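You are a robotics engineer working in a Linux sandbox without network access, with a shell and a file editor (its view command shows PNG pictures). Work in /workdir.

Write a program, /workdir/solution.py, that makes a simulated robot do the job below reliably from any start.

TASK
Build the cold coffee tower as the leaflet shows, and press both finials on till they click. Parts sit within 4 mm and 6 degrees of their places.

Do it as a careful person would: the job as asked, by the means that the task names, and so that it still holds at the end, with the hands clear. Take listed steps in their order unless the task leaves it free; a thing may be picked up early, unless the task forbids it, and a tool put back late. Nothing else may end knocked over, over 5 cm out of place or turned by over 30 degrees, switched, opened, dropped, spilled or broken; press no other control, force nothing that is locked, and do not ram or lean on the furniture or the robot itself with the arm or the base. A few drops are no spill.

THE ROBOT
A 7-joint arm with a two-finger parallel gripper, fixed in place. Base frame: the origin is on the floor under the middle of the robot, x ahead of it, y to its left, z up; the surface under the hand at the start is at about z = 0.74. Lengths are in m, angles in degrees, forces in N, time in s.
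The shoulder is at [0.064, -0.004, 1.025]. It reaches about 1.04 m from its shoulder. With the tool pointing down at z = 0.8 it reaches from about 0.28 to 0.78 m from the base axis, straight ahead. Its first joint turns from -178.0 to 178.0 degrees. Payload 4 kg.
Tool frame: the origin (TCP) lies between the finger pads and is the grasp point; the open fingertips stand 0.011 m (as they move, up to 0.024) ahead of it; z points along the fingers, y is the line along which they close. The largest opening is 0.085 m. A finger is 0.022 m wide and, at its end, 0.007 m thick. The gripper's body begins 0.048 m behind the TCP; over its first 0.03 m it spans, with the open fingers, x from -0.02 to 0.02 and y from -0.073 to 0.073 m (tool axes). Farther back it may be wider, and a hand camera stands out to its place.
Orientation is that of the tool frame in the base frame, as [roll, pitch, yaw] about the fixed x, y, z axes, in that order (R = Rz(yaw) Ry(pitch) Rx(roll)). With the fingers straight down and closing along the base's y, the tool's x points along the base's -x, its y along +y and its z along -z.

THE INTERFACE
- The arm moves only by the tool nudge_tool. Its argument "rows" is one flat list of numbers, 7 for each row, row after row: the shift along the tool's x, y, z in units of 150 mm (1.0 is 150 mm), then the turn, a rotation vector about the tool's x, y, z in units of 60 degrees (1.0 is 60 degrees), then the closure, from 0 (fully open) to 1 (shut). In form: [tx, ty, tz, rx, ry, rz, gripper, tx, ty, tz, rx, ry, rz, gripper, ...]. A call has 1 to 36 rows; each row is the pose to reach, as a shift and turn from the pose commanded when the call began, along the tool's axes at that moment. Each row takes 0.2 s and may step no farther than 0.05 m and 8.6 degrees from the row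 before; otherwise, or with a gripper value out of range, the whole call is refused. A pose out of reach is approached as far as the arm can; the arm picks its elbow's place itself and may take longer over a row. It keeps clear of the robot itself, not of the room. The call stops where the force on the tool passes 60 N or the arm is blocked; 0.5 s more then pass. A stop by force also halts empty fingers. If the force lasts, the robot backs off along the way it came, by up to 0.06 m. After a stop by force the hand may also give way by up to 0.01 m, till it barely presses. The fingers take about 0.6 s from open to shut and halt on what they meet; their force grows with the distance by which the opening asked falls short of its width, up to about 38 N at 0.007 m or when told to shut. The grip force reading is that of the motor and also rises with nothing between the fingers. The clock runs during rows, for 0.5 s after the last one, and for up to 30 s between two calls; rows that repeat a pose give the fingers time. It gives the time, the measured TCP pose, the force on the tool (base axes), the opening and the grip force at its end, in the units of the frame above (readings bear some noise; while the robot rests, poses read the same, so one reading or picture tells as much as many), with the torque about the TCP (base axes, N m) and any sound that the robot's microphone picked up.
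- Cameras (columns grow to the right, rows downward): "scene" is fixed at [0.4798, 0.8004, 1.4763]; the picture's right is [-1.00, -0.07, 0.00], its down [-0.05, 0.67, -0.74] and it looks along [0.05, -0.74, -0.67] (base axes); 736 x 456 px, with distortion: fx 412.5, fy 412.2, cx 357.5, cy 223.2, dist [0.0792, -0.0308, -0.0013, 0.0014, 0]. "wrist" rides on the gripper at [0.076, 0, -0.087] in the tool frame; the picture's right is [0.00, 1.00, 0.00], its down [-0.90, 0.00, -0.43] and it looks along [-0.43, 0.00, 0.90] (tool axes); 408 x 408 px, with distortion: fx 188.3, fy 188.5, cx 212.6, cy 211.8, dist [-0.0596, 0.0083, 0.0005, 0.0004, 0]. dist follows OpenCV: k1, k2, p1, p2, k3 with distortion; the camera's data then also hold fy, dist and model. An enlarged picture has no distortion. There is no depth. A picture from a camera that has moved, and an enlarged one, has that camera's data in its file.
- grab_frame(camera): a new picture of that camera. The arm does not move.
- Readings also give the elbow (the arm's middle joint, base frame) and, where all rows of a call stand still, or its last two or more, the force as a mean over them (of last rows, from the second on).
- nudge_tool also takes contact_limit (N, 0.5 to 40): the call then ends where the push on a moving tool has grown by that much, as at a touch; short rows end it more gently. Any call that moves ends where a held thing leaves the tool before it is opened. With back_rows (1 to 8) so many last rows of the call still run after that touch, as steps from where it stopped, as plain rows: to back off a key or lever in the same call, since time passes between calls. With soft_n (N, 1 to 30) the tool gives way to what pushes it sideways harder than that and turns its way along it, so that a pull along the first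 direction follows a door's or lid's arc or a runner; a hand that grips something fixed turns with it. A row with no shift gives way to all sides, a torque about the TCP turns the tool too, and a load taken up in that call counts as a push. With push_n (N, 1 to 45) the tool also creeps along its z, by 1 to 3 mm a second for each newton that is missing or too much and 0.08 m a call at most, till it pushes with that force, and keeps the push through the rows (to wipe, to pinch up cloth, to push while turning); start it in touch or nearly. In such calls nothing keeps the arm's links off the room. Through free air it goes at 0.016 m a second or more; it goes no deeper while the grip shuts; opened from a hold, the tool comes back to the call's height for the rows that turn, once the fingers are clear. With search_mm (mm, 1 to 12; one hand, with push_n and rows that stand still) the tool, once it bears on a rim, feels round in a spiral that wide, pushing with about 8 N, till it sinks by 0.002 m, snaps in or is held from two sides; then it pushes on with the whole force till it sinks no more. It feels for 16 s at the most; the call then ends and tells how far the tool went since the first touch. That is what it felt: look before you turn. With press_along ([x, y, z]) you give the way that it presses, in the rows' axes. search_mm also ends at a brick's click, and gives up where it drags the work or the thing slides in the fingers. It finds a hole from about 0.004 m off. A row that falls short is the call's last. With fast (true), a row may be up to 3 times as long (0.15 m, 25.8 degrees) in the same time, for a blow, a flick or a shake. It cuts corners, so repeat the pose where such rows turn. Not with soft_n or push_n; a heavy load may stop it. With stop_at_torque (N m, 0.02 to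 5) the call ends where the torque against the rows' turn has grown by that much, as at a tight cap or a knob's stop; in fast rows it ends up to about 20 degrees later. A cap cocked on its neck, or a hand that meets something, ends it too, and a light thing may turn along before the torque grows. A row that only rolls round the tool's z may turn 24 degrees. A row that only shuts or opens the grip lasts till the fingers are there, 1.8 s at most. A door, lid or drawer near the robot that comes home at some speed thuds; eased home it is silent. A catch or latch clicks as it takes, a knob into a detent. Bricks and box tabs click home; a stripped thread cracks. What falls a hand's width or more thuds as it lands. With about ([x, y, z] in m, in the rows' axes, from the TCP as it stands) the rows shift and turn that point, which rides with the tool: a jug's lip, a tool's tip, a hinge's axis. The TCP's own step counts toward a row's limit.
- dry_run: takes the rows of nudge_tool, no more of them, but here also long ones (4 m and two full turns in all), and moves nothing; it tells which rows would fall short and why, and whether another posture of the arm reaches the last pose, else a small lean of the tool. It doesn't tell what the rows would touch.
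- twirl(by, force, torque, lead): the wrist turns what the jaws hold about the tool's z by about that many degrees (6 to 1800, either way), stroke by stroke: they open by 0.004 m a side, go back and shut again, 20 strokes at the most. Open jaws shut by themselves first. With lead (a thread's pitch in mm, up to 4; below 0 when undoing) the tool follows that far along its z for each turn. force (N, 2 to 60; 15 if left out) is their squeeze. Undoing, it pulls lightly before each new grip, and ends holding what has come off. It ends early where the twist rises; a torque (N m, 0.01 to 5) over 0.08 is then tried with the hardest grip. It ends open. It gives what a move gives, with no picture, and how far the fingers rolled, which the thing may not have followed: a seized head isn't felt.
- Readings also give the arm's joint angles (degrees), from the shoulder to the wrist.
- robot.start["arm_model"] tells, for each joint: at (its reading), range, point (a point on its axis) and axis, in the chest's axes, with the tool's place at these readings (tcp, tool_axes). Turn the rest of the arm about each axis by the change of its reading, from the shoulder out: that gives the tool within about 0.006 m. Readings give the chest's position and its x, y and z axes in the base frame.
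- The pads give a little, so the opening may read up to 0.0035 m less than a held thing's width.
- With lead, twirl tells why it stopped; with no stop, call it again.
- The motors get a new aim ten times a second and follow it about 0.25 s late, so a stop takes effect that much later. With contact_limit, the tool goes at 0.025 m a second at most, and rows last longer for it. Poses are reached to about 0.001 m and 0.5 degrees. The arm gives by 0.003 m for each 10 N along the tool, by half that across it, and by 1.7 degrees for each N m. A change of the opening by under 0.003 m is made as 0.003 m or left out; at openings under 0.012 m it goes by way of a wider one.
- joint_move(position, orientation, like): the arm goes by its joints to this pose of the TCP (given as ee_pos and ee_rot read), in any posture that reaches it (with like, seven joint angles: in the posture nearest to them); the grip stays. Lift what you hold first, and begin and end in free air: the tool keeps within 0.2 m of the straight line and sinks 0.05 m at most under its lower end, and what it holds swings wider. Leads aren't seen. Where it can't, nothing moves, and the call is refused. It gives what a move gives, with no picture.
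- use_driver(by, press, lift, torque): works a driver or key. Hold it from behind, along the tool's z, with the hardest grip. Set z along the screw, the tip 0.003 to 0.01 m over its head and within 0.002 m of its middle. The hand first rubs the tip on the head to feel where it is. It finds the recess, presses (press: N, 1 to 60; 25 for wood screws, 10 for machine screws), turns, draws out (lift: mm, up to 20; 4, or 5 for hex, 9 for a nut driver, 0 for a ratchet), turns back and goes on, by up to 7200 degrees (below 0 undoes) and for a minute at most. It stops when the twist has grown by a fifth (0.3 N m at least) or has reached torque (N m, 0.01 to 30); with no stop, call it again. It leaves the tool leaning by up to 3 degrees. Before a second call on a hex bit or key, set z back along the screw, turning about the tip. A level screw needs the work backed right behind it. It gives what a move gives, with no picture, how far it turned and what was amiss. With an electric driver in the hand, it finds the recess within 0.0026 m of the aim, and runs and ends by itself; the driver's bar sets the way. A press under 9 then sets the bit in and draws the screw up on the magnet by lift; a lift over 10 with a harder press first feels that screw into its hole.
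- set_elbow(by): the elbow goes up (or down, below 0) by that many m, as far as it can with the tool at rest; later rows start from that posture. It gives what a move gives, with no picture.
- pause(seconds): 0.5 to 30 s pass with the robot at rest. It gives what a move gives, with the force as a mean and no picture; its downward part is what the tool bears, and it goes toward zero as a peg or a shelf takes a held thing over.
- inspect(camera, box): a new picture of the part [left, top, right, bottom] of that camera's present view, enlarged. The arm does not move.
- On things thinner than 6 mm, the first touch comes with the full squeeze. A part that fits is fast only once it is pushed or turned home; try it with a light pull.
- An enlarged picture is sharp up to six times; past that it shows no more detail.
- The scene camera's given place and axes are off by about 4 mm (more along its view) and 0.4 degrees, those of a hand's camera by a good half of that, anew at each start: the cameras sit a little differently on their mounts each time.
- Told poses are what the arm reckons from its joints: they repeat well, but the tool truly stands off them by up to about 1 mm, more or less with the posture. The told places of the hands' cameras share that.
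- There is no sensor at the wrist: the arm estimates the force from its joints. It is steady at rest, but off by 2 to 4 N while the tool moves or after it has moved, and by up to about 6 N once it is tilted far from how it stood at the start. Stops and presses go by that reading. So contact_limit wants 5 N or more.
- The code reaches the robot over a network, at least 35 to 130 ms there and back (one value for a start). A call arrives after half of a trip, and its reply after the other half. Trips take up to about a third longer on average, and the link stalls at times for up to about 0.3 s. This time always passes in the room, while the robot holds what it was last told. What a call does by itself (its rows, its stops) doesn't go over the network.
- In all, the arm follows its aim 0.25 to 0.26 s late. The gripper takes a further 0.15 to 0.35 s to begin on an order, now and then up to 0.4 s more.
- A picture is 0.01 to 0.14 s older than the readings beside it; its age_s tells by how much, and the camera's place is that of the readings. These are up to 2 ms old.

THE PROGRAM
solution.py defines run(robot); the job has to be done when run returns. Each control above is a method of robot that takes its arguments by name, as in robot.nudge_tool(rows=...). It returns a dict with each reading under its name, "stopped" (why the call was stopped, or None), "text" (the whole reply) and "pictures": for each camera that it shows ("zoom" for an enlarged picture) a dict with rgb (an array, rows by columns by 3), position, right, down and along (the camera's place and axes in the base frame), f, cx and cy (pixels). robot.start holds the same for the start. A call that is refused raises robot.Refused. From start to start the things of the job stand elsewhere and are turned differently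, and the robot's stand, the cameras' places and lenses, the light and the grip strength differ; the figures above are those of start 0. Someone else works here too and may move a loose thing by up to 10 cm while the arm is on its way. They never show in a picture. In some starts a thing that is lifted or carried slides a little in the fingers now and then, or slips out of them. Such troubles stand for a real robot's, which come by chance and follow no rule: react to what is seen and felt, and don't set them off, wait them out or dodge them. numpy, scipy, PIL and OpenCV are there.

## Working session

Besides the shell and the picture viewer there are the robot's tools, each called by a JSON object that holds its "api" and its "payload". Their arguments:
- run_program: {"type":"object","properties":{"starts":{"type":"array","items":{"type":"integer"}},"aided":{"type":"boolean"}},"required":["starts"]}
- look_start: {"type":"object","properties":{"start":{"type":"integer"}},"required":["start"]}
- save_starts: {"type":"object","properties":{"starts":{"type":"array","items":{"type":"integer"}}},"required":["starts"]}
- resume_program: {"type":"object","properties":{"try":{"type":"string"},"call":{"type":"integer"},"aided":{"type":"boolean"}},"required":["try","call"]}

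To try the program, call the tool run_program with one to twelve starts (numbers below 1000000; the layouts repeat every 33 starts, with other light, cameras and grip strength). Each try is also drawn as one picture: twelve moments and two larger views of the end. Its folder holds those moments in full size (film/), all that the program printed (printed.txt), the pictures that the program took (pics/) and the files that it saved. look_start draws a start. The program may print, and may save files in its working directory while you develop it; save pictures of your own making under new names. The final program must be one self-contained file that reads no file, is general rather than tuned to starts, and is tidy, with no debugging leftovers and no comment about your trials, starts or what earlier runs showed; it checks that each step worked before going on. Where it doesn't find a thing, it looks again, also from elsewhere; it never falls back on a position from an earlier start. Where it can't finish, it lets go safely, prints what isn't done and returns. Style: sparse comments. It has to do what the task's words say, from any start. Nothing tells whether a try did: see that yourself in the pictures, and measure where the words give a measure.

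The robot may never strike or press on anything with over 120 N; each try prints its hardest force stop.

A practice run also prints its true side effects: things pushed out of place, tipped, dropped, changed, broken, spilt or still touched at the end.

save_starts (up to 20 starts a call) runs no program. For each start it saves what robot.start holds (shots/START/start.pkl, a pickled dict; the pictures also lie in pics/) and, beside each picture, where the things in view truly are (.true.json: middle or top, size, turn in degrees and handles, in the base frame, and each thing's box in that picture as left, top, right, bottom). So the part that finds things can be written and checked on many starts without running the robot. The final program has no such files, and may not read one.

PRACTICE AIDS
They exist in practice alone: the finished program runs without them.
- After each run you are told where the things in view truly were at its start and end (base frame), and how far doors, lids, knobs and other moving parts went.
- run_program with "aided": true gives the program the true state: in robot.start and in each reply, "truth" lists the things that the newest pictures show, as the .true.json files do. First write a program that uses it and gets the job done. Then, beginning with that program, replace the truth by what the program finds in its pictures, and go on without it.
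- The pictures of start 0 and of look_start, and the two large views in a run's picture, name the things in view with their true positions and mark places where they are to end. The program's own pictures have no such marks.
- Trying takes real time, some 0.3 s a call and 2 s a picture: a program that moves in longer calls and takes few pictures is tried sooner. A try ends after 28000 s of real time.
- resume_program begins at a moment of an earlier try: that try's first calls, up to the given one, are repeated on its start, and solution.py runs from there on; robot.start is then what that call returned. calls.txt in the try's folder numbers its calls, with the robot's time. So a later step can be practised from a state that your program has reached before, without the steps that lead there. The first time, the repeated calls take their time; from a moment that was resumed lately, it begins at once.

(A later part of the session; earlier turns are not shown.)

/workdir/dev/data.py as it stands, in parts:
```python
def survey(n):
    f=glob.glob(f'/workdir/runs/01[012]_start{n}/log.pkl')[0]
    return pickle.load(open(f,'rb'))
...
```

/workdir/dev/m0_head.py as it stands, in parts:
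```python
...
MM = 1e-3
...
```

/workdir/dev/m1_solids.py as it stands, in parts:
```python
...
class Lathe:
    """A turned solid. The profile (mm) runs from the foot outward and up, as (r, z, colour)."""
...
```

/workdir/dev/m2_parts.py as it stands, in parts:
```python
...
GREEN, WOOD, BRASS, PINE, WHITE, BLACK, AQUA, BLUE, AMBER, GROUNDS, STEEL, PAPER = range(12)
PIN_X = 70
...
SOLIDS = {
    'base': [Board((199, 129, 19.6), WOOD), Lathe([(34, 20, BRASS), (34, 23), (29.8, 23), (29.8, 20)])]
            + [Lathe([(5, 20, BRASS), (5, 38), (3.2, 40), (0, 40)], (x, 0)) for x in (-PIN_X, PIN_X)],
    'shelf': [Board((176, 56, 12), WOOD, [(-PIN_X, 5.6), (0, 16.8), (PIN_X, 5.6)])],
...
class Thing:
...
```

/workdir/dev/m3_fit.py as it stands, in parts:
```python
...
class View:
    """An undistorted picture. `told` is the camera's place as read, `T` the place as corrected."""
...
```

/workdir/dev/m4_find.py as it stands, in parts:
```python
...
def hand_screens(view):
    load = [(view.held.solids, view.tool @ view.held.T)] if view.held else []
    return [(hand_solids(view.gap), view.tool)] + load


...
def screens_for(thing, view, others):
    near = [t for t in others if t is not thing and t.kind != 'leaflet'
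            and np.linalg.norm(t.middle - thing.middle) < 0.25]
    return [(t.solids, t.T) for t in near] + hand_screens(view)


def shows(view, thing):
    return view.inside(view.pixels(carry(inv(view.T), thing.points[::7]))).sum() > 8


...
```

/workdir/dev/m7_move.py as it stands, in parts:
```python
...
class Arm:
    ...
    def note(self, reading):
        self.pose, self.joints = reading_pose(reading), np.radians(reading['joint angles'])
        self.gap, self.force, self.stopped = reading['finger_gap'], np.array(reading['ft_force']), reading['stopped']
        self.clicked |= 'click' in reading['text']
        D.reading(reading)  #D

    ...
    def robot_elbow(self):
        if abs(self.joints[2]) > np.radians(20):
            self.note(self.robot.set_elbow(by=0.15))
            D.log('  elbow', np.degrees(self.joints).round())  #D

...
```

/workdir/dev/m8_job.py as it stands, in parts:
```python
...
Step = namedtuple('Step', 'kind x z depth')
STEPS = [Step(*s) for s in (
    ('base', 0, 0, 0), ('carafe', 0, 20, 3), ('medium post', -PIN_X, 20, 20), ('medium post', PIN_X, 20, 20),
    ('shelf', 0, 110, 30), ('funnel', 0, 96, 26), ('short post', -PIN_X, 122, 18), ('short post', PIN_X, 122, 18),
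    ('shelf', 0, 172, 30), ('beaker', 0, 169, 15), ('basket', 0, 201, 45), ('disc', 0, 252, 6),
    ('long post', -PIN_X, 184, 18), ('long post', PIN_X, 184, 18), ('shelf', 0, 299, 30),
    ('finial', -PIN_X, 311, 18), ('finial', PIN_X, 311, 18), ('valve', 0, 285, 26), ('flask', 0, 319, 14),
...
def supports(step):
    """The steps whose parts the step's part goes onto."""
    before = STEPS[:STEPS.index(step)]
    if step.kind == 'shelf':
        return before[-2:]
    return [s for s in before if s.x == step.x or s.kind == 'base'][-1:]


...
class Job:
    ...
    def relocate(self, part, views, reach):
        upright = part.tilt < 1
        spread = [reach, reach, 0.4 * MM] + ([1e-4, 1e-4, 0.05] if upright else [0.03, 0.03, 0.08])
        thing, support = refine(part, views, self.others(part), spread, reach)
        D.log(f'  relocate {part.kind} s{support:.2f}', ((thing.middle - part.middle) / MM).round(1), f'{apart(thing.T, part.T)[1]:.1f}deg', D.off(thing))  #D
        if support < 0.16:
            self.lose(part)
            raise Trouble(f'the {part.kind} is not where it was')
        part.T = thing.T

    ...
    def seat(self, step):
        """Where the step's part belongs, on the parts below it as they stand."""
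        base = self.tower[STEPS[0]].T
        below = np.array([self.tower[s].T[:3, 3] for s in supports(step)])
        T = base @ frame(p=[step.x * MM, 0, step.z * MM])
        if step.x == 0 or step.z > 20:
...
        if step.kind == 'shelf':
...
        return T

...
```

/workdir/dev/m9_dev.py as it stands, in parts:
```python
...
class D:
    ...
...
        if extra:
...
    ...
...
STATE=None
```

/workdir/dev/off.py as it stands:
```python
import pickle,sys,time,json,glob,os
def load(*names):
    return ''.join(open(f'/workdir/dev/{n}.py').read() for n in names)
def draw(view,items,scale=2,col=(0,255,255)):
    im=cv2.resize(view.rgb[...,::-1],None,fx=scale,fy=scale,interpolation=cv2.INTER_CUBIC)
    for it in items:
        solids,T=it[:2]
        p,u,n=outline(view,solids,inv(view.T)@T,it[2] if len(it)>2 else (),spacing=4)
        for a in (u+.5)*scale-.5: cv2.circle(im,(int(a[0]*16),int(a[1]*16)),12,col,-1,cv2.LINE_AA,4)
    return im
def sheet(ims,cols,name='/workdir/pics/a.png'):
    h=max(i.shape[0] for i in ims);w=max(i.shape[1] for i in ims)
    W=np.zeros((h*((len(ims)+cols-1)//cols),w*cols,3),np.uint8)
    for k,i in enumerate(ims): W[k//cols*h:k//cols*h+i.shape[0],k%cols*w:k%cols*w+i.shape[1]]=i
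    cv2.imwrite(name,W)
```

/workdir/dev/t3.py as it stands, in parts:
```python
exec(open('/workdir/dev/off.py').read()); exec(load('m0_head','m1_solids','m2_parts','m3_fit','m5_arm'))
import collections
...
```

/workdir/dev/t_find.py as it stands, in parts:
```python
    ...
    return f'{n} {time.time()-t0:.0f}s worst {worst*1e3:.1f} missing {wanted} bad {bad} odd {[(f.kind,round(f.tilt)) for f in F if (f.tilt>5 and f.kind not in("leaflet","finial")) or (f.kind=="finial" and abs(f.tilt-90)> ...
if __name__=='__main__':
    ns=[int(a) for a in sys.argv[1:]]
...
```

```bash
            T[:2, 3] = below[:, :2].mean(0)
        if step.kind == 'shelf':
            T[:3, :3] = swing(T[:3, 0], (below[1] - below[0]) * [1, 1, 0]) @ T[:3, :3]
        return T

    def plan_for(self, part, step, bound=np.inf, without=None):
        ledge = -np.inf if step.kind == 'shelf' else 0 if step.x else step.depth * MM
        return plan_pick(self.room(without or part), part, [self.seat(step)], self.arm.joints, step.depth * MM + HOVER, ledge, bound)

    def stand_off(self, T, q):
        """The poses back along the tool's axis that the arm can reach, farthest first, with their joint angles."""
        poses = np.array([backed(T, d) for d in (STAND_OFF, 0.06, 0.035)])
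        qs, ok = self.arm.kinematics.solve(poses, q)
        ok &= self.room().self_clearance(poses) > 0.01
        ok[-1] = True
        return list(zip(poses[ok], qs[ok]))

    def take(self, plan):
        arm, part = self.arm, plan.part
        grasp = inv(part.T) @ plan.pose
        D.log(f' take {part.kind} c{plan.cost:.1f} lean {angle(grasp[:3, 2], -EZ) * np.sign(grasp[2, 0]):.0f}', (grasp[:3, 3] / MM).round(), 'q', np.degrees(plan.q).round())  #D
        arm.opening = plan.opening
        if not any(self.travel(T, q) for T, q in self.stand_off(plan.pose, plan.q)):
            raise Trouble(f'no clear way to the {part.kind}')
        away = arm.pose
        views = [self.look(WHOLE_BOX)]
        if self.drop_absent(views):
            raise Trouble('something has been moved')
        self.relocate(part, views, 5 * MM)
        try:
            arm.move(backed(part.T @ grasp, 0.035))
            arm.settle(backed(part.T @ grasp, 0.035))
            self.relocate(part, views + [self.look(arm.box_for(part.points, 0.008))], 2.5 * MM)
            pick = part.T @ grasp
            if self.room(part).access(pick, part)[0] <= 0:
                raise Trouble(f'no room round the {part.kind}')
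            arm.settle(backed(pick, 0.035))
            arm.feel(pick, step=5 * MM)
            if apart(arm.pose, pick)[0] > 4 * MM:
                self.lose(part)
                raise Trouble(f'the hand met something at the {part.kind}')
            arm.settle(pick)
            arm.grip(0)
            if abs(arm.gap - width_of(part.kind)) > 3.5 * MM:
                self.lose(part)
                raise Trouble(f'the fingers missed the {part.kind}')
        except Trouble:
            arm.grip(plan.opening)
            arm.move(away, step=0.015)
            raise
        self.loose.remove(part)
        self.held = Thing(part.kind, inv(grasp))
        arm.move(shifted(pick, EZ * LIFT), step=0.012)
        self.check_hold()

    def lookouts(self, hover, q, marks):
        """Poses at and beside hover from which the marks show past the hand and its load, best first."""
        poses = np.array([hover] + [shifted(hover, u * 0.042) for u in ring(8) @ turn(EZ, heading_of(hover)).T])
        qs, ok = self.arm.kinematics.solve(poses, q)
        clear = self.room().clearances(qs, self.arm.gap, self.held.points[::3])[0]
        ok &= clear > min(clear[0], 0.012) - MM
        ok[0] = True
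        seen = []
        for T in poses:
            eye = (T @ MOUNT)[:3, 3]
            screens = (hand_solids(self.arm.gap), T), (self.held.solids, T @ self.held.T)
            free = np.all([np.isinf(cast(*s, eye, unit(marks - eye))[0]) for s in screens], 0)
            seen.append(np.mean(free & (unit(marks - eye) @ (T @ MOUNT)[:3, 2] > 0.75)))
        seen[0] += 0.2
        return [(poses[i], qs[i]) for i in np.argsort(seen)[::-1] if ok[i]]

    def put_on(self, step):
        """Sets the held part at its place on the tower."""
        arm, depth = self.arm, step.depth * MM
        for attempt in range(4):
            marks = np.vstack([self.tower[s].points for s in supports(step)])
            entry = self.seat(step)[:3, 3] + EZ * depth
            marks = marks[(marks[:, 2] > entry[2] - 0.025) & (np.linalg.norm(marks - entry, axis=1) < (0.09 if step.kind == 'shelf' else 0.04))]
            plans = plan_place(self.room(), self.held, [self.seat(step)], arm.joints, depth + HOVER)
            plan = next((p for p in plans[:3] if any(
                self.travel(T, q) for T, q in self.lookouts(shifted(p.pose, EZ * (depth + HOVER)), p.q, marks)[:2])), None)
            if plan is None:
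                raise Trouble(f'no way to set the {step.kind} in its place')
            D.log(f' put c{plan.cost:.1f}', 'q', np.degrees(plan.q).round())  #D
            arm.send([arm.pose])
            spin = inv(self.seat(step)) @ plan.part.T
            view = self.look(arm.box_for(np.vstack([marks, carry(arm.pose, self.held.points)]), 0.012))
            self.fit_grip(view)
            if self.fit_tower([view], supports(step), [0.4 * MM, 0.4 * MM] + [1e-5] * 4)[-1] < 0.15:
                raise Trouble('the tower is not where it was')
            goal = self.seat(step) @ spin
            place = goal @ inv(self.held.T)
            over = shifted(place, EZ * (depth + 5 * MM))
            arm.move(shifted(place, EZ * (depth + HOVER)), over, step=0.025)
            arm.settle(over)
            arm.feel(shifted(place, -EZ * 2 * MM))
            self.check_hold()
            D.log('  inserted', ((arm.pose[:3, 3] - place[:3, 3]) / MM).round(1), arm.force, arm.stopped and 'touch')  #D
            if step.kind == 'finial' and arm.pose[2, 3] - place[2, 3] < 10 * MM:
                arm.clicked = False
                arm.feel(shifted(place, -EZ * 10 * MM), 35, 1.5 * MM)
                D.log('  pressed', ((arm.pose[:3, 3] - place[:3, 3]) / MM).round(1), arm.force, arm.clicked)  #D
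                if arm.clicked:
                    self.fast.add(step)
                arm.move(place)
            if arm.pose[2, 3] - place[2, 3] < 2.5 * MM:
                self.tower[step] = Thing(step.kind, goal)
                return self.let_go(plan.opening)
            arm.move(shifted(place, EZ * (depth + HOVER)), step=0.01)
        raise Trouble(f'the {step.kind} does not go home')

    def let_go(self, opening):
        arm = self.arm
        self.held = None
        arm.grip(opening)
        arm.move(backed(arm.pose, 0.03), step=0.012)
        arm.move(self.stand_off(backed(arm.pose, -0.03), arm.q)[0][0], step=0.03)

    def verify(self, step):
        part = self.tower[step]
        view = self.look(self.arm.box_for(part.points, 0.025))
        support = self.fit_tower([view], [step], [0.7 * MM, 0.7 * MM, 1e-5, 1e-5, 1e-5, 0.005])[0]
        thing, free = refine(part, [view], self.things, [2 * MM] * 3 + [0.05] * 3, 3 * MM)  #D
        D.log(f'  verify s{support:.2f} free s{free:.2f}', D.tw(inv(part.T) @ thing.T), D.off(part))  #D

    def free_places(self, part):
        """Poses on clear stretches of the table in which the part could rest, nearest first."""
        cells = np.argwhere(ndimage.binary_erosion(self.table, iterations=14))
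        spots = cells[(cells % 4 == 0).all(1)] * CELL + CORNER
        space = cKDTree(self.room(part).points[:, :2]).query(spots)[0] - np.ptp(BOUNDS[part.kind], axis=0).max() / 2
        cost = (np.linalg.norm(spots - part.middle[:2], axis=1) + 3 * np.abs(np.linalg.norm(spots, axis=1) - 0.48)
                + 10 * np.maximum(0, 0.08 - space) + 3 * np.maximum(0, 0.25 - np.linalg.norm(spots - self.tower[STEPS[0]].middle[:2], axis=1)))
        cost[space < 0.02] = np.inf
        for _ in range(3):
            if np.isfinite(cost.min()):
                spot = spots[cost.argmin()]
                cost[np.linalg.norm(spots - spot, axis=1) < 0.12] = np.inf
                for tilt in sorted(RESTS.get(part.kind, (0,)), key=lambda t: abs(t - part.tilt))[:2]:
                    for yaw in range(0, 360, 45) if tilt % 180 or part.kind == 'shelf' else (0,):
                        yield frame(turn(EZ, yaw), np.r_[spot, TABLE]) @ resting(part.kind, tilt)

    def put_down(self, goals):
        """Sets the held part on the table."""
        arm = self.arm
        plans = plan_place(self.room(), self.held, goals, arm.joints, LIFT)
        plan = next((p for p in plans[:4] if self.travel(shifted(p.pose, EZ * LIFT), p.q)), None)
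        if plan is None:
            raise Trouble(f'no place to set the {self.held.kind} down')
        self.fit_grip(self.look(arm.box_for(carry(arm.pose, self.held.points), 0.012)))
        place = plan.part.T @ inv(self.held.T)
        arm.move(shifted(place, EZ * 0.012))
        arm.feel(shifted(place, -EZ * 2 * MM), step=2 * MM)
        self.check_hold()
        self.loose.append(plan.part)
        self.let_go(plan.opening)

    def rearrange(self, part, step):
        """Frees a part that can't be taken for the step: moves what is on or beside it, or lays it anew."""
        blockers = self.room(part).buried(part)
        if not blockers:
            for goal in self.free_places(part):
                if self.plan_for(Thing(part.kind, goal), step, 7, part):
                    plan = plan_pick(self.room(part), part, [goal], self.arm.joints, LIFT)
                    if plan:
                        self.take(plan)
                        return self.put_down([goal])
            tree = cKDTree(part.points)
            gaps = {t: tree.query(t.points)[0].min() for t in self.loose if t is not part and t.kind in BANDS}
            blockers = sorted((t for t in gaps if gaps[t] < 0.06), key=gaps.get)
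        for thing in blockers:
            goals = list(self.free_places(thing))[:10]
            plan = goals and not self.room(thing).buried(thing) and plan_pick(self.room(thing), thing, goals, self.arm.joints, LIFT)
            if plan:
                self.take(plan)
                return self.put_down(goals)
        raise Trouble(f'no way to take the {part.kind}')

    def advance(self, step):
        """Does the next thing that the step needs."""
        if self.ghosts:
            self.search()
        if step.kind in self.missing() and not any(t.kind == step.kind for t in self.loose):
            self.search_all()
        if step in self.tower:
            return
        for part in [t for t in self.loose if t.kind == step.kind]:
            if part in self.loose and part not in self.studied and (part.tilt > 1 or part.kind == 'finial'):
                self.study(part)
        parts = [t for t in self.loose if t.kind == step.kind]
        if not parts:
            raise Trouble(f'the {step.kind} is not to be found')
        plan = None
        for part in parts:
            if not self.room(part).buried(part):
                plan = self.plan_for(part, step, plan.cost if plan else np.inf) or plan
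        if plan is None:
            return self.rearrange(min(parts, key=lambda p: len(self.room(p).buried(p))), step)
        self.take(plan)
        self.put_on(step)
        self.verify(step)

    def recover(self):
        """Gets the hand empty and clear after a trouble."""
        arm = self.arm
        if self.held and arm.gap < width_of(self.held.kind) - 5 * MM:
            ghost = Thing(self.held.kind, arm.pose @ self.held.T)
            self.ghosts.append(Thing(ghost.kind, shifted(ghost.T, EZ * (TABLE - ghost.points[:, 2].min()))))
            self.held = None
            arm.grip(0.04)
        if self.held:
            self.put_down(list(self.free_places(Thing(self.held.kind, arm.pose @ self.held.T))))

    def run(self):
        if self.table is None:  #D
            self.survey()  #D
        for step in STEPS:
            D.step(self, step)  #D
            for _ in range(8):
                if step in self.tower:
                    break
                try:
                    self.recover()
                    self.advance(step)
                except Trouble as trouble:
                    print(f'{step.kind}: {trouble}')
                    D.log('TROUBLE', trouble)  #D
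            if step not in self.tower:
                print('Not done:', step.kind)
                return


def heading_of(T):
    return np.degrees(np.arctan2(T[1, 1], T[0, 1]))


def run(robot):
    return D.run(robot)  #D
    Job(robot).run()
E
cat > dev/m9_dev.py <<'E'
import pickle, time, traceback, base64, zlib
NAME={'tower base':'base','tower shelf':'shelf','small carafe':'carafe','china funnel':'funnel','amber beaker':'beaker','grounds basket':'basket','spreader disc':'disc','drip valve':'valve','water flask':'flask','flask lid':'lid'}
class D:
    f=None;t=0;calls=0;views=[];things=[];stats=[];states={};last=None;t0=time.time();known=set()
    def log(*a,quiet=False):
        s=f'{D.t:.0f} '+' '.join(str(x) for x in a).replace('np.float64','').replace('np.float32','').replace('  ',' ').replace('  ',' ')
        if D.f is None: D.f=open('log.txt','w');D.g=open('calls_log.txt','w')
        if not quiet: D.f.write(s+'\n');D.f.flush()
        D.g.write(s+'\n');D.g.flush()
    def reading(r):
        D.t=r['time'];D.last=r
        extra=[l for l in r['text'].split('\n') if l.split(':')[0] not in('time','ee_pos','ee_rot','ft_force','wrist_torque','finger_gap','grasp_force','joint angles','elbow','chest position','chest axes')]
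        if extra:
            s=' | '.join(extra)[:300]
            D.log('   text:',s,quiet=not any(w in s for w in('sound','heard','click','thud','left','reach','block','short','crack')))
    def sent(a,poses,o):
        D.calls+=1
        D.log(f'    call {len(poses)} rows',o,'err',D.tw(inv(poses[-1])@a.pose),'F',a.force,'gap',a.gap,'q',np.degrees(a.joints).round(),a.pose[:3,3].round(3),quiet=True)
    def truth(r):
        t=r.get('truth');D.things=(t.get('things') if isinstance(t,dict) else t) or []
    def view(v,job):
        D.views.append(dict(t=D.t,pic=dict(rgb=v.rgb,f=v.f,cx=v.c[0]+.5,cy=v.c[1]+.5,position=v.told[:3,3],right=v.told[:3,0],down=v.told[:3,1],along=v.told[:3,2]),error=job.error,gap=v.gap,tint=v.tint,
            held=v.held and (v.held.kind,v.held.T.copy()),tower=[(tuple(s),t.T.copy()) for s,t in job.tower.items()],loose=[(t.kind,t.T.copy()) for t in job.loose],truth=D.things))
        D.log('   view',len(D.views)-1,quiet=True)
    def stat(thing,gain,miss,count):
        if count>40: D.stats.append((len(D.views)-1,thing.kind,gain/count,miss,count))
    def tw(x):
        x=untwist(x) if np.ndim(x)==2 else x
        return '('+' '.join(f'{v:.1f}' for v in np.r_[x[:3]*1e3,np.degrees(x[3:])])+')'
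    def off(thing):
        c=[t for t in D.things if NAME.get(t['name'],t['name'])==thing.kind]
        if not c: return f'v{len(D.views)-1}'
        mid=lambda t:np.array(t['centre'])-carry(thing.T,EZ*t['size'][2]/2)
        t=min(c,key=lambda t:np.linalg.norm(mid(t)))
        return f"v{len(D.views)-1} true{D.tw(mid(t))} tilt {t['tilt']}/{thing.tilt:.0f}"
    def step(job,step):
        D.log('STEP',STEPS.index(step),step.kind,f'real {time.time()-D.t0:.0f} cpu {time.process_time():.0f}')
        r=job.arm.robot;job.arm.robot=None;D.states[STEPS.index(step)]=(D.t,pickle.dumps(job));job.arm.robot=r
    def run(robot):
        np.set_printoptions(suppress=True,linewidth=200)
        try:
            if STATE:
                job=pickle.loads(zlib.decompress(base64.b64decode(STATE)));job.arm.robot=robot;job.arm.note(robot.start)
            else: job=Job(robot)
            job.run()
            D.log('END',len(job.tower),f'real {time.time()-D.t0:.0f} cpu {time.process_time():.0f}')
        except Exception:
            D.log(traceback.format_exc());print(traceback.format_exc()[-600:])
        pickle.dump(dict(views=D.views,stats=D.stats,states=D.states,table=job.table),open('log.pkl','wb'))
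STATE=None
E
cat > dev/build.py <<'E'
import sys,re
mods='m0_head m1_solids m2_parts m4_colour m3_fit m5_arm m4_find m6_plan m7_move m8_job'.split()
s='\n\n\n'.join(open(f'/workdir/dev/{m}.py').read().strip('\n') for m in mods)+'\n'
if 'final' in sys.argv: s=''.join(l for l in s.splitlines(True) if not l.rstrip().endswith('#D'))
else:
    s+='\n\n'+open('/workdir/dev/m9_dev.py').read()
    for a in sys.argv[1:]:
        if a.startswith('stop='): s+=f'STEPS[{a[5:]}:]=[]\n'
open('/workdir/solution.py','w').write(s);compile(s,'solution.py','exec');print(len(s.splitlines()),'lines')
E
python3 dev/build.py stop=6; python3 -c "import solution"; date
```

```text
1771 lines
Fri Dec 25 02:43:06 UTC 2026
```

{"api": "run_program", "payload": {"starts": [0], "aided": true}}

```text
start 0: the program ran to its end; ended at 37 s after 31 calls; force stops 0; side effects: none; picture: runs/013_start0/film.png
truly, at the start (base frame, m): tower base middle [0.542, -0.046, 0.76], turned -9.0 degrees; medium post middle [0.647, 0.235, 0.812], turned -90.0 degrees; medium post middle [0.647, 0.185, 0.812], turned -90.0 degrees; tower shelf middle [0.498, 0.133, 0.746], turned -165.0 degrees; short post middle [0.541, 0.339, 0.792], turned 34.0 degrees; short post middle [0.739, 0.103, 0.78], turned 125.0 degrees; tower shelf middle [0.446, 0.248, 0.746], turned -14.0 degrees; long post middle [0.646, 0.335, 0.824], turned -90.0 degrees; long post middle [0.647, 0.285, 0.824], turned -90.0 degrees; tower shelf middle [0.501, 0.347, 0.746], turned -3.0 degrees; small carafe middle [0.454, -0.193, 0.776], turned 86.0 degrees; china funnel middle [0.686, -0.52, 0.766], turned 62.0 degrees; amber beaker middle [0.735, -0.358, 0.778], turned 59.0 degrees; grounds basket middle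 [0.402, -0.354, 0.768], turned -168.0 degrees; spreader disc middle [0.544, -0.482, 0.748], turned -54.0 degrees; drip valve middle [0.547, -0.268, 0.764], turned 29.0 degrees
truly, at the end (base frame, m): tower base middle [0.542, -0.046, 0.76], turned -9.0 degrees; medium post middle [0.647, 0.235, 0.812], turned -90.0 degrees; medium post middle [0.647, 0.185, 0.812], turned -90.0 degrees; tower shelf middle [0.498, 0.133, 0.746], turned -165.0 degrees; short post middle [0.541, 0.339, 0.792], turned 34.0 degrees; short post middle [0.739, 0.103, 0.78], turned 125.0 degrees; tower shelf middle [0.446, 0.248, 0.746], turned -14.0 degrees; long post middle [0.646, 0.335, 0.824], turned -90.0 degrees; long post middle [0.647, 0.285, 0.824], turned -90.0 degrees; tower shelf middle [0.501, 0.347, 0.746], turned -3.0 degrees; china funnel middle [0.686, -0.52, 0.766], turned 62.0 degrees; amber beaker middle [0.735, -0.358, 0.778], turned 59.0 degrees; flask lid middle [0.372, -0.204, 0.754], turned -82.0 degrees; finial middle [0.567, 0.461, 0.751], turned -55.0 degrees; finial middle [0.633, 0.454, 0.751], turned -63.0 degrees; peg board middle [0.647, 0.21, 0.753], turned -90.0 degrees
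Traceback (most recent call last):
  File "solution.py", line 1765, in run
    job.run()
    ~~~~~~~^^
  File "solution.py", line 1697, in run
    D.step(self, step)  #D
    ~~~~~~^^^^^^^^^^^^
  File "solution.py", line 1758, in step
    r=job.arm.robot;job.arm.robot=None;D.states[STEPS.index(step)]=(D.t,pickle.dumps(job));job.arm.robot=r
                                                                        ~~~~~~~~~~~~^^^^^
_pickle.PicklingError: Can't pickle <class '<run_path>.Job'>: import of module '<run_path>' failed
```

```bash
cd /workdir; python3 - <<'E'
def sub(f,a,b):
    s=open(f).read();assert s.count(a)==1,(f,a,s.count(a));open(f,'w').write(s.replace(a,b))
sub('dev/m9_dev.py',"        r=job.arm.robot;job.arm.robot=None;D.states[STEPS.index(step)]=(D.t,pickle.dumps(job));job.arm.robot=r\n",
"""        D.states[STEPS.index(step)]=dict(t=D.t,kin=dict(job.arm.kinematics.__dict__),lens={**job.arm.lens,'rgb':np.zeros((408,1),np.uint8)},opening=job.arm.opening,error=job.error,tint=job.tint,table=job.table,
            tower=[(tuple(s),t.T.copy()) for s,t in job.tower.items()],loose=[(t.kind,t.T.copy()) for t in job.loose],ghosts=[(t.kind,t.T.copy()) for t in job.ghosts],fast=[tuple(s) for s in job.fast])
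    def restore(s,robot):
        class R: start={**robot.start,'pictures':{'wrist':s['lens']},'arm_model':dict(at=[0]*7,range=[[0,0]]*7,point=np.zeros((7,3)),axis=np.ones((7,3)))}
        job=Job(R);job.arm.robot=robot;job.arm.kinematics.__dict__.update(s['kin']);job.arm.opening=s['opening'];job.error,job.tint,job.table=s['error'],s['tint'],s['table']
        job.tower={Step(*k):Thing(k[0],T) for k,T in s['tower']};job.loose=[Thing(*t) for t in s['loose']];job.ghosts=[Thing(*t) for t in s['ghosts']];job.fast={Step(*k) for k in s['fast']}
        return job
""")
sub('dev/m9_dev.py',"job=pickle.loads(zlib.decompress(base64.b64decode(STATE)));job.arm.robot=robot;job.arm.note(robot.start)","job=D.restore(pickle.loads(zlib.decompress(base64.b64decode(STATE))),robot)")
sub('dev/m9_dev.py',"        np.set_printoptions(suppress=True,linewidth=200)\n","        np.set_printoptions(suppress=True,linewidth=200);job=None\n")
E
python3 dev/build.py stop=6
```

```text
1777 lines
```

{"api": "run_program", "payload": {"starts": [0], "aided": true}}

```text
start 0: the program ran to its end; ended at 316 s after 228 calls; force stops 0; side effects: none; picture: runs/014_start0/film.png
truly, at the start (base frame, m): tower base middle [0.542, -0.046, 0.76], turned -9.0 degrees; medium post middle [0.647, 0.235, 0.812], turned -90.0 degrees; medium post middle [0.647, 0.185, 0.812], turned -90.0 degrees; tower shelf middle [0.498, 0.133, 0.746], turned -165.0 degrees; short post middle [0.541, 0.339, 0.792], turned 34.0 degrees; short post middle [0.739, 0.103, 0.78], turned 125.0 degrees; tower shelf middle [0.446, 0.248, 0.746], turned -14.0 degrees; long post middle [0.646, 0.335, 0.824], turned -90.0 degrees; long post middle [0.647, 0.285, 0.824], turned -90.0 degrees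; tower shelf middle [0.501, 0.347, 0.746], turned -3.0 degrees; small carafe middle [0.454, -0.193, 0.776], turned 86.0 degrees; china funnel middle [0.686, -0.52, 0.766], turned 62.0 degrees; amber beaker middle [0.735, -0.358, 0.778], turned 59.0 degrees; grounds basket middle [0.402, -0.354, 0.768], turned -168.0 degrees; spreader disc middle [0.544, -0.482, 0.748], turned -54.0 degrees; drip valve middle [0.547, -0.268, 0.764], turned 29.0 degrees
truly, at the end (base frame, m): tower base middle [0.542, -0.046, 0.76], turned -9.0 degrees; medium post middle [0.472, -0.036, 0.822], turned -167.0 degrees; medium post middle [0.611, -0.057, 0.822], turned -137.0 degrees; tower shelf middle [0.542, -0.046, 0.858], turned 171.0 degrees; short post middle [0.541, 0.339, 0.792], turned 34.0 degrees; short post middle [0.739, 0.103, 0.78], turned 125.0 degrees; tower shelf middle [0.446, 0.248, 0.746], turned -14.0 degrees; long post middle [0.646, 0.335, 0.824], turned -90.0 degrees; long post middle [0.647, 0.285, 0.824], turned -90.0 degrees; tower shelf middle [0.501, 0.347, 0.746], turned -3.0 degrees; small carafe middle [0.542, -0.046, 0.798], turned 102.0 degrees; china funnel middle [0.543, -0.046, 0.864], turned 24.0 degrees; amber beaker middle [0.735, -0.358, 0.778], turned 59.0 degrees; grounds basket middle [0.402, -0.354, 0.768], turned -168.0 degrees; spreader disc middle [0.544, -0.482, 0.748], turned -54.0 degrees; drip valve middle [0.547, -0.268, 0.764], turned 29.0 degrees
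funnel: the funnel does not go home
```

```bash
cd /workdir; cat runs/014_start0/log.txt | cut -c1-260
```

```text
10  text: out of reach, approached as far as the arm can: row 1
10  elbow [ 23. -1. 24. 107. -8. 70. 72.]
13  text: out of reach, approached as far as the arm can: row 1
13  elbow [ 5. 0. 40. 106. -9. 72. 78.]
17  text: out of reach, approached as far as the arm can: row 1
17  elbow [-21. 17. 45. 90. -21. 77. 88.]
21  text: out of reach, approached as far as the arm can: row 1
21  elbow [-58. 35. 17. 58. -18. 86. 76.]
26  text: out of reach, approached as far as the arm can: row 1
26  elbow [-34. 47. 21. 36. -14. 89. -24.]
36 survey [ 0.0004 0.0002 0.0006 -0.0004 0.  0.0029] []
36 STEP 0 base real 67 cpu 19
36 STEP 1 carafe real 67 cpu 19
36  take carafe c0.7 lean -0 [ 0. 0. 49.] q [-26. 38. -0. 107. 0. 35. 21.]
61  relocate carafe s0.51 [ 0.8 -0.1 0. ] 0.0deg v13 true(-0.4 -0.1 -0.0) tilt 0/0
65  relocate carafe s0.42 [-0.2 0.5 -0.2] 0.0deg v14 true(-0.1 -0.6 0.2) tilt 0/0
78  put c0.2 q [-6. 40. -0. 97. 0. 43. 12.]
79  grip s0.42 (-0.0 0.1 0.1 -0.1 0.3 0.0) free s0.42 (-0.0 0.1 0.1 -0.1 0.4 0.0) v15 true(-0.7 -0.7 0.4) tilt 0/0
79  tower (0.3 0.2 -0.3 0.3) ['(0.0 0.0 -0.0 0.0 -0.0 0.0)'] base0.49/309
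86  inserted [0. 0.1 2.1] [-1. 0.4 1.2] touch
90  tower (-0.4 -0.2 0.1 -0.3) ['(0.2 0.6 0.0 0.0 -0.0 -0.0)'] cara0.28/526 base0.39/495
90  verify s0.28 free s0.47 (1.1 0.1 2.1 0.2 -0.3 0.0) v16 true(1.1 0.1 2.0) tilt 0/0
90 STEP 2 medium post real 133 cpu 21
90  take medium post c0.7 lean -0 [-0. 0. 93.] q [17. 52. 0. 63. -0. 65. 37.]
93  relocate medium post s0.43 [ 0.4 0. -0. ] 0.0deg v17 true(-0.8 1.0 0.5) tilt 0/0
97  relocate medium post s0.44 [-0.2 0.2 -0.5] 0.0deg v18 true(-0.6 0.8 1.0) tilt 0/0
112  put c0.2 q [-6. 43. 0. 79. 0. 57. 12.]
112  grip s0.35 (-0.7 0.2 -0.3 0.4 -0.4 0.0) free s0.35 (-0.9 0.2 -0.1 0.4 -0.4 -0.0) v19 true(0.7 -0.2 0.6) tilt 1/1
112  tower (0.4 0.3 0.8 0.1) ['(0.3 -0.3 -0.0 0.0 0.0 0.0)'] base0.49/297 cara0.37/168
120  inserted [-0.4 -0.1 1. ] [-0.2 0.2 1.5] touch
124  tower (0.1 0.0 0.4 0.1) ['(0.0 0.2 0.0 -0.0 0.0 -0.0)'] medi0.43/265 base0.37/382 cara0.22/244
124  verify s0.42 free s0.45 (0.0 -0.0 2.0 0.2 0.3 0.0) v20 true(0.3 0.0 2.0) tilt 0/0
124 STEP 3 medium post real 187 cpu 22
124  take medium post c0.7 lean 0 [ 0. 0. 93.] q [22. 54. 0. 58. -0. 68. 47.]
128  relocate medium post s0.42 [ 0.4 0.2 -0. ] 0.0deg v21 true(-0.4 0.9 0.5) tilt 0/0
132  relocate medium post s0.47 [-0. 0.3 -0.6] 0.0deg v22 true(-0.4 0.7 1.1) tilt 0/0
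147  put c0.2 q [ -5. 29. -0. 109. 0. 42. -3.]
148  grip s0.33 (-0.2 0.2 0.0 0.5 -0.6 0.0) free s0.34 (-0.3 0.2 0.2 0.5 -0.6 -0.0) v23 true(0.1 0.4 0.1) tilt 1/1
148  tower (-0.5 0.2 0.2 -0.1) ['(0.3 0.1 0.0 0.0 0.0 -0.0)'] base0.55/164 cara0.40/20
155  inserted [-0.4 -0.3 1.4] [0.3 0.9 4.7] None
160  tower (0.2 0.0 0.9 -0.1) ['(-0.1 0.0 0.0 -0.0 0.0 -0.0)'] medi0.48/266 base0.61/93
160  verify s0.47 free s0.52 (-0.1 -0.1 2.3 0.0 0.4 0.0) v24 true(-0.1 0.1 2.0) tilt 0/0
160 STEP 4 shelf real 241 cpu 23
160  take shelf c1.7 lean 0 [ 0. 0. 23.] q [ 17. 43. -0. 104. 0. 33. -2.]
164  relocate shelf s0.62 [-0.1 -0.1 -0.3] 0.0deg v25 true(0.2 0.8 0.3) tilt 0/0
168  relocate shelf s0.62 [-0.6 -0.3 -1.3] 0.1deg v26 true(0.8 1.1 1.5) tilt 0/0
182  put c0.2 q [-6. 34. -0. 94. 0. 52. -3.]
183  grip s0.53 (0.3 0.1 -0.1 -0.0 -0.6 -0.0) free s0.53 (0.4 0.1 -0.0 -0.0 -0.7 -0.0) v27 true(0.1 0.5 1.4) tilt 0/0
183  tower (0.0 -0.2 0.2 -0.0) ['(0.3 0.0 0.0 -0.0 0.0 0.0)', '(-0.3 0.1 0.0 -0.0 -0.0 -0.0)'] medi0.35/73 medi0.43/48 base0.48/32 cara0.27/23
191  inserted [ 0.5 -0.3 0.7] [-1.4 0.5 5.5] None
196  tower (-0.3 0.0 0.3 0.0) ['(0.4 -0.1 -0.0 0.0 0.0 -0.1)'] shel0.48/232 cara0.49/56 medi0.40/32 medi0.31/24 base0.59/160
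196  verify s0.47 free s0.50 (-0.1 0.0 -0.1 0.2 0.3 -0.0) v28 true(0.6 0.8 2.0) tilt 0/0
196 STEP 5 funnel real 295 cpu 25
196  take funnel c1.3 lean 24 [-3. 3. 58.] q [-37. 68. 1. 41. 7. 48. -20.]
200  relocate funnel s0.58 [0.5 0.3 0. ] 0.0deg v29 true(1.1 -0.2 -0.0) tilt 0/0
202  relocate funnel s0.46 [ 0.8 -0.3 1.2] 0.0deg v30 true(0.3 0.1 -1.2) tilt 0/0
218  put c0.4 q [ 11. 27. 4. 109. 33. 37. -86.]
219  grip s0.40 (-0.6 0.1 0.5 -0.0 0.0 -0.0) free s0.40 (-0.8 0.1 0.8 -0.0 -0.2 0.0) v31 true(0.1 0.9 -1.6) tilt 1/0
219  tower (0.6 -0.2 0.3 -0.1) ['(0.1 -0.1 0.0 0.0 -0.0 -0.0)'] shel0.51/216 cara0.45/83 medi0.31/19 medi0.00/0 base0.65/87
227  inserted [0.3 0.3 2.9] [2.3 1.4 0.4] touch
230  text: out of reach, approached as far as the arm can: row 1
230  elbow [ 20. 22. 17. 106. 21. 43. -73.]
232  put c0.3 q [ 11. 27. 4. 109. 32. 37. -86.]
232  grip s0.40 (-0.0 0.0 0.1 0.0 -0.2 0.0) free s0.41 (-0.1 0.0 0.2 0.0 -0.3 0.0) v32 true(-0.5 1.0 -0.8) tilt 0/0
232  tower (-0.1 0.1 0.3 0.0) ['(0.0 -0.0 0.0 0.0 -0.0 -0.0)'] shel0.52/217 cara0.43/76 medi0.34/20 medi0.00/0 base0.64/88
240  inserted [-0.7 0.1 3.1] [1.7 0.6 1.4] touch
244  put c0.3 q [ 11. 27. 4. 109. 33. 37. -86.]
245  grip s0.41 (0.1 -0.0 -0.0 0.1 -0.3 0.0) free s0.41 (0.1 -0.0 0.0 0.0 -0.4 0.0) v33 true(0.4 1.0 -1.5) tilt 0/0
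245  tower (0.0 0.1 0.4 -0.0) ['(-0.0 0.0 0.0 0.0 -0.0 -0.0)'] shel0.52/217 cara0.43/76 medi0.31/22 medi0.00/0 base0.64/94
253  inserted [-0.2 0. 3.2] [1.3 0.9 1.1] touch
256  put c0.3 q [ 11. 27. 4. 109. 33. 37. -87.]
257  grip s0.41 (0.0 0.0 0.0 0.0 -0.2 0.0) free s0.41 (0.0 0.0 0.1 0.0 -0.2 0.0) v34 true(-0.6 0.3 -0.6) tilt 1/0
257  tower (0.2 -0.0 0.3 0.0) ['(-0.0 0.0 0.0 -0.0 -0.0 -0.0)'] shel0.50/217 cara0.41/78 medi0.33/20 medi0.00/0 base0.63/91
265  inserted [-0.7 -0.5 2.9] [1. 0.2 0.8] touch
267 TROUBLE the funnel does not go home
272  grip s0.38 (0.3 0.1 -0.2 0.2 -0.7 0.1) free s0.37 (0.3 0.1 -0.2 0.2 -0.9 0.1) v35 true(0.5 0.6 -1.3) tilt 1/1
280  take funnel c1.0 lean 0 [ 0. 0. 55.] q [-35. 39. -0. 103. -0. 38. -55.]
282  text: out of reach, approached as far as the arm can: row 1
282  elbow [ 8. 33. 30. 105. 14. 45. -97.]
285  relocate funnel s0.61 [0.5 0.7 0. ] 0.0deg v36 true(0.5 -0.7 -0.0) tilt 0/0
288  relocate funnel s0.35 [ 0.3 -0.6 0.2] 0.0deg v37 true(0.2 -0.1 -0.3) tilt 0/0
302  put c0.3 q [ -6. 33. -0. 92. -0. 55. -63.]
303  grip s0.33 (-0.4 0.2 0.2 0.0 -0.5 0.0) free s0.34 (-0.8 0.2 0.8 0.0 -1.1 -0.0) v38 true(0.3 1.3 -0.5) tilt 0/0
303  tower (-0.6 -0.0 0.9 0.0) ['(0.1 0.2 0.0 0.0 0.0 0.0)'] shel0.48/244 cara0.50/75 medi0.26/35 medi0.36/36 base0.62/123
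311  inserted [0.7 0.1 2.1] [-0.6 1.3 1. ] touch
315  tower (0.6 -0.2 1.9 0.2) ['(0.8 0.1 0.0 0.0 0.0 -0.0)'] funn0.43/317 shel0.35/194 cara0.15/89 medi0.00/0 medi0.00/0 base0.38/92
315  verify s0.42 free s0.55 (-0.3 0.1 3.2 0.3 0.7 0.0) v39 true(-0.0 0.9 2.0) tilt 0/0
315 END 6 real 591 cpu 30
```

```bash
cd /workdir; export OMP_NUM_THREADS=1 OPENBLAS_NUM_THREADS=1; cat > dev/rv.py <<'E'
exec(open('/workdir/dev/off.py').read()); exec(load('m0_head','m1_solids','m2_parts','m4_colour','m3_fit','m5_arm','data','m4_find','m6_plan','m7_move','m8_job','m9_dev').replace('D.reading(reading)','pass'))
def rundir(a): return glob.glob(f'/workdir/runs/{a}')[0] if '_' in a else sorted(glob.glob(f'/workdir/runs/*_start{a}'))[-1]
def getlog(a): return pickle.load(open(rundir(a)+'/log.pkl','rb'))
def mkview(d):
    held=d['held'] and Thing(*d['held'])
    v=View(d['pic'],d['error'],d['gap'],d['tint'],held);v.tower={tuple(s):Thing(s[0],T) for s,T in d['tower']};v.loose=[Thing(*t) for t in d['loose']];v.truth=d['truth'];return v
def show(v,scale=1,plain=False):
    things=[*v.tower.values(),*v.loose]
    items=[(t.solids,t.T,screens_for(t,v,things)) for t in things if shows(v,t)]
    if v.held: items.append((v.held.solids,v.tool@v.held.T,hand_screens(v)[:1]))
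    return draw(v,[] if plain else items,scale)
if __name__=='__main__' and sys.argv[0].endswith('rv.py'):
    L=getlog(sys.argv[1]);ims=[];sc=float(os.environ.get('S',1))
    for a in sys.argv[2:]:
        im=show(mkview(L['views'][int(a.rstrip('p'))]),sc,a.endswith('p'));cv2.putText(im,a,(3,16),0,.6,(0,0,255),2);ims.append(im)
    sheet(ims,min(len(ims),int(os.environ.get('C',4))))
E
S=1.5 C=3 python3 dev/rv.py 014_start0 15 15p 19 19p 23p 24p
```

```text
(no output)
```

View /workdir/pics/a.png

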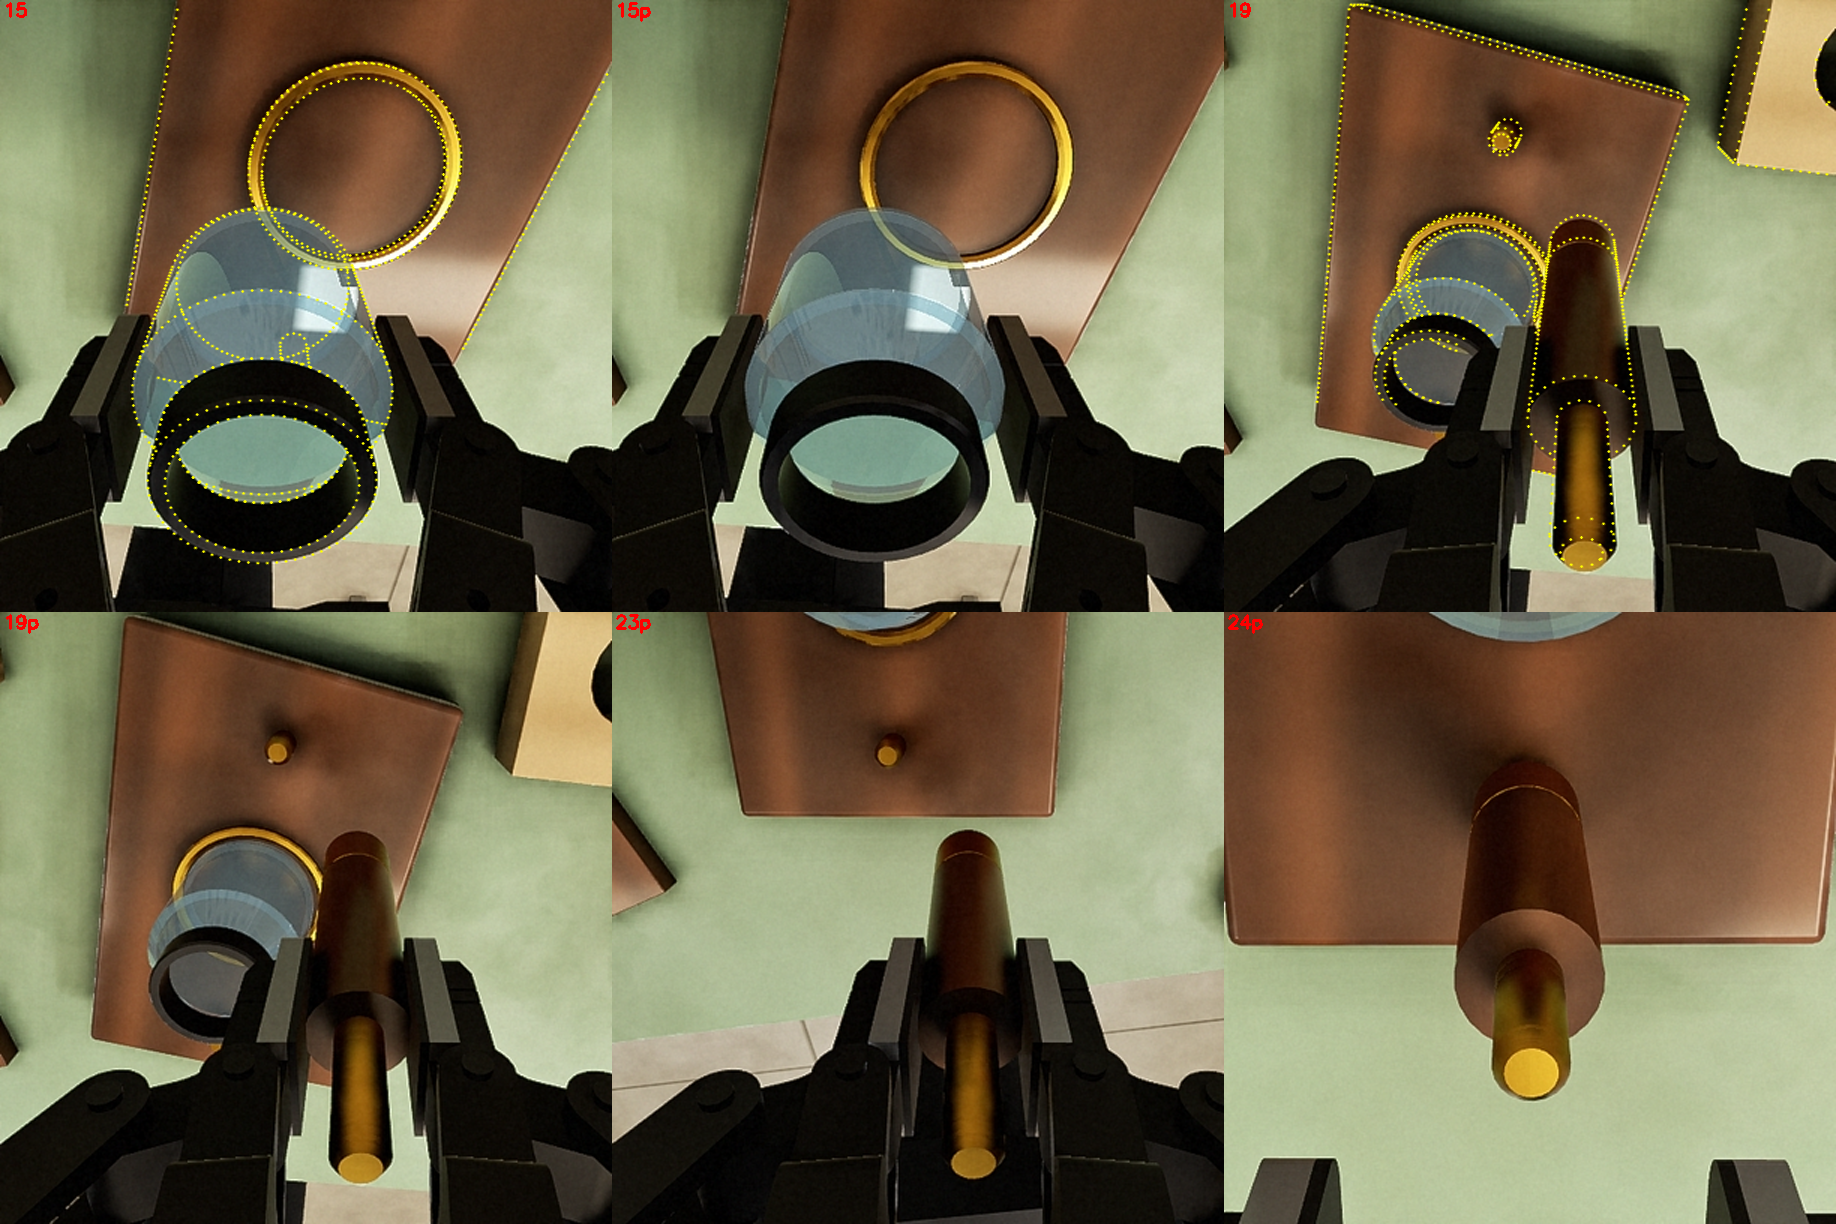

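```bash
cd /workdir; cat > dev/ed.py <<'E'
def sub(f,a,b):
    f=f'/workdir/dev/{f}.py';s=open(f).read();assert s.count(a)==1,(f,a,s.count(a));open(f,'w').write(s.replace(a,b))
def cut(f,a,b,new):
    f=f'/workdir/dev/{f}.py';s=open(f).read();assert s.count(a)==1,(f,a,s.count(a));i=s.index(a);j=s.index(b,i) if b else len(s);open(f,'w').write(s[:i]+new+s[j:])
E
cd dev; python3 - <<'E'
from ed import *
cut('m8_job',"    ('base', 0, 0, 0)","HOVER =","""    ('base', 0, 0, 0), ('carafe', 0, 22, 3), ('medium post', -PIN_X, 22, 18), ('medium post', PIN_X, 22, 18),
    ('shelf', 0, 112, 30), ('funnel', 0, 98, 26), ('short post', -PIN_X, 124, 18), ('short post', PIN_X, 124, 18),
    ('shelf', 0, 174, 30), ('beaker', 0, 171, 15), ('basket', 0, 203, 45), ('disc', 0, 254, 6),
    ('long post', -PIN_X, 186, 18), ('long post', PIN_X, 186, 18), ('shelf', 0, 301, 30),
    ('finial', -PIN_X, 313, 18), ('finial', PIN_X, 313, 18), ('valve', 0, 287, 26), ('flask', 0, 321, 14),
    ('lid', 0, 394, 7))]
""")
sub('m8_job',"if step.x == 0 or step.z > 20:","if step.x == 0 or supports(step) != STEPS[:1]:")
sub('m8_job',"spread = [reach, reach, 0.4 * MM] + ([1e-4, 1e-4, 0.05] if upright else [0.03, 0.03, 0.08])","spread = [reach, reach] + ([1e-5, 1e-4, 1e-4, 0.05] if upright else [0.2 * MM, 0.03, 0.03, 0.08])")
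sub('m2_parts',"Lathe([(34, 20, BRASS), (34, 23), (29.8, 23), (29.8, 20)])]","Lathe([(34, 22, BRASS), (34, 23.5), (29.8, 23.5), (29.8, 22)])]")
sub('m2_parts',"Lathe([(5, 20, BRASS), (5, 38)","Lathe([(5, 22, BRASS), (5, 38)")
sub('m7_move',"if abs(self.joints[2]) > np.radians(20):","if abs(np.sin(self.joints[1]) * np.sin(self.joints[2])) > 0.2:")
sub('m9_dev',"('sound','heard','click','thud','left','reach','block','short','crack')))","('sound','heard','click','thud','left','reach','block','short','crack')) or s.endswith('row 1'))")
E
cd ..; python3 dev/build.py
```

```text
1776 lines
```

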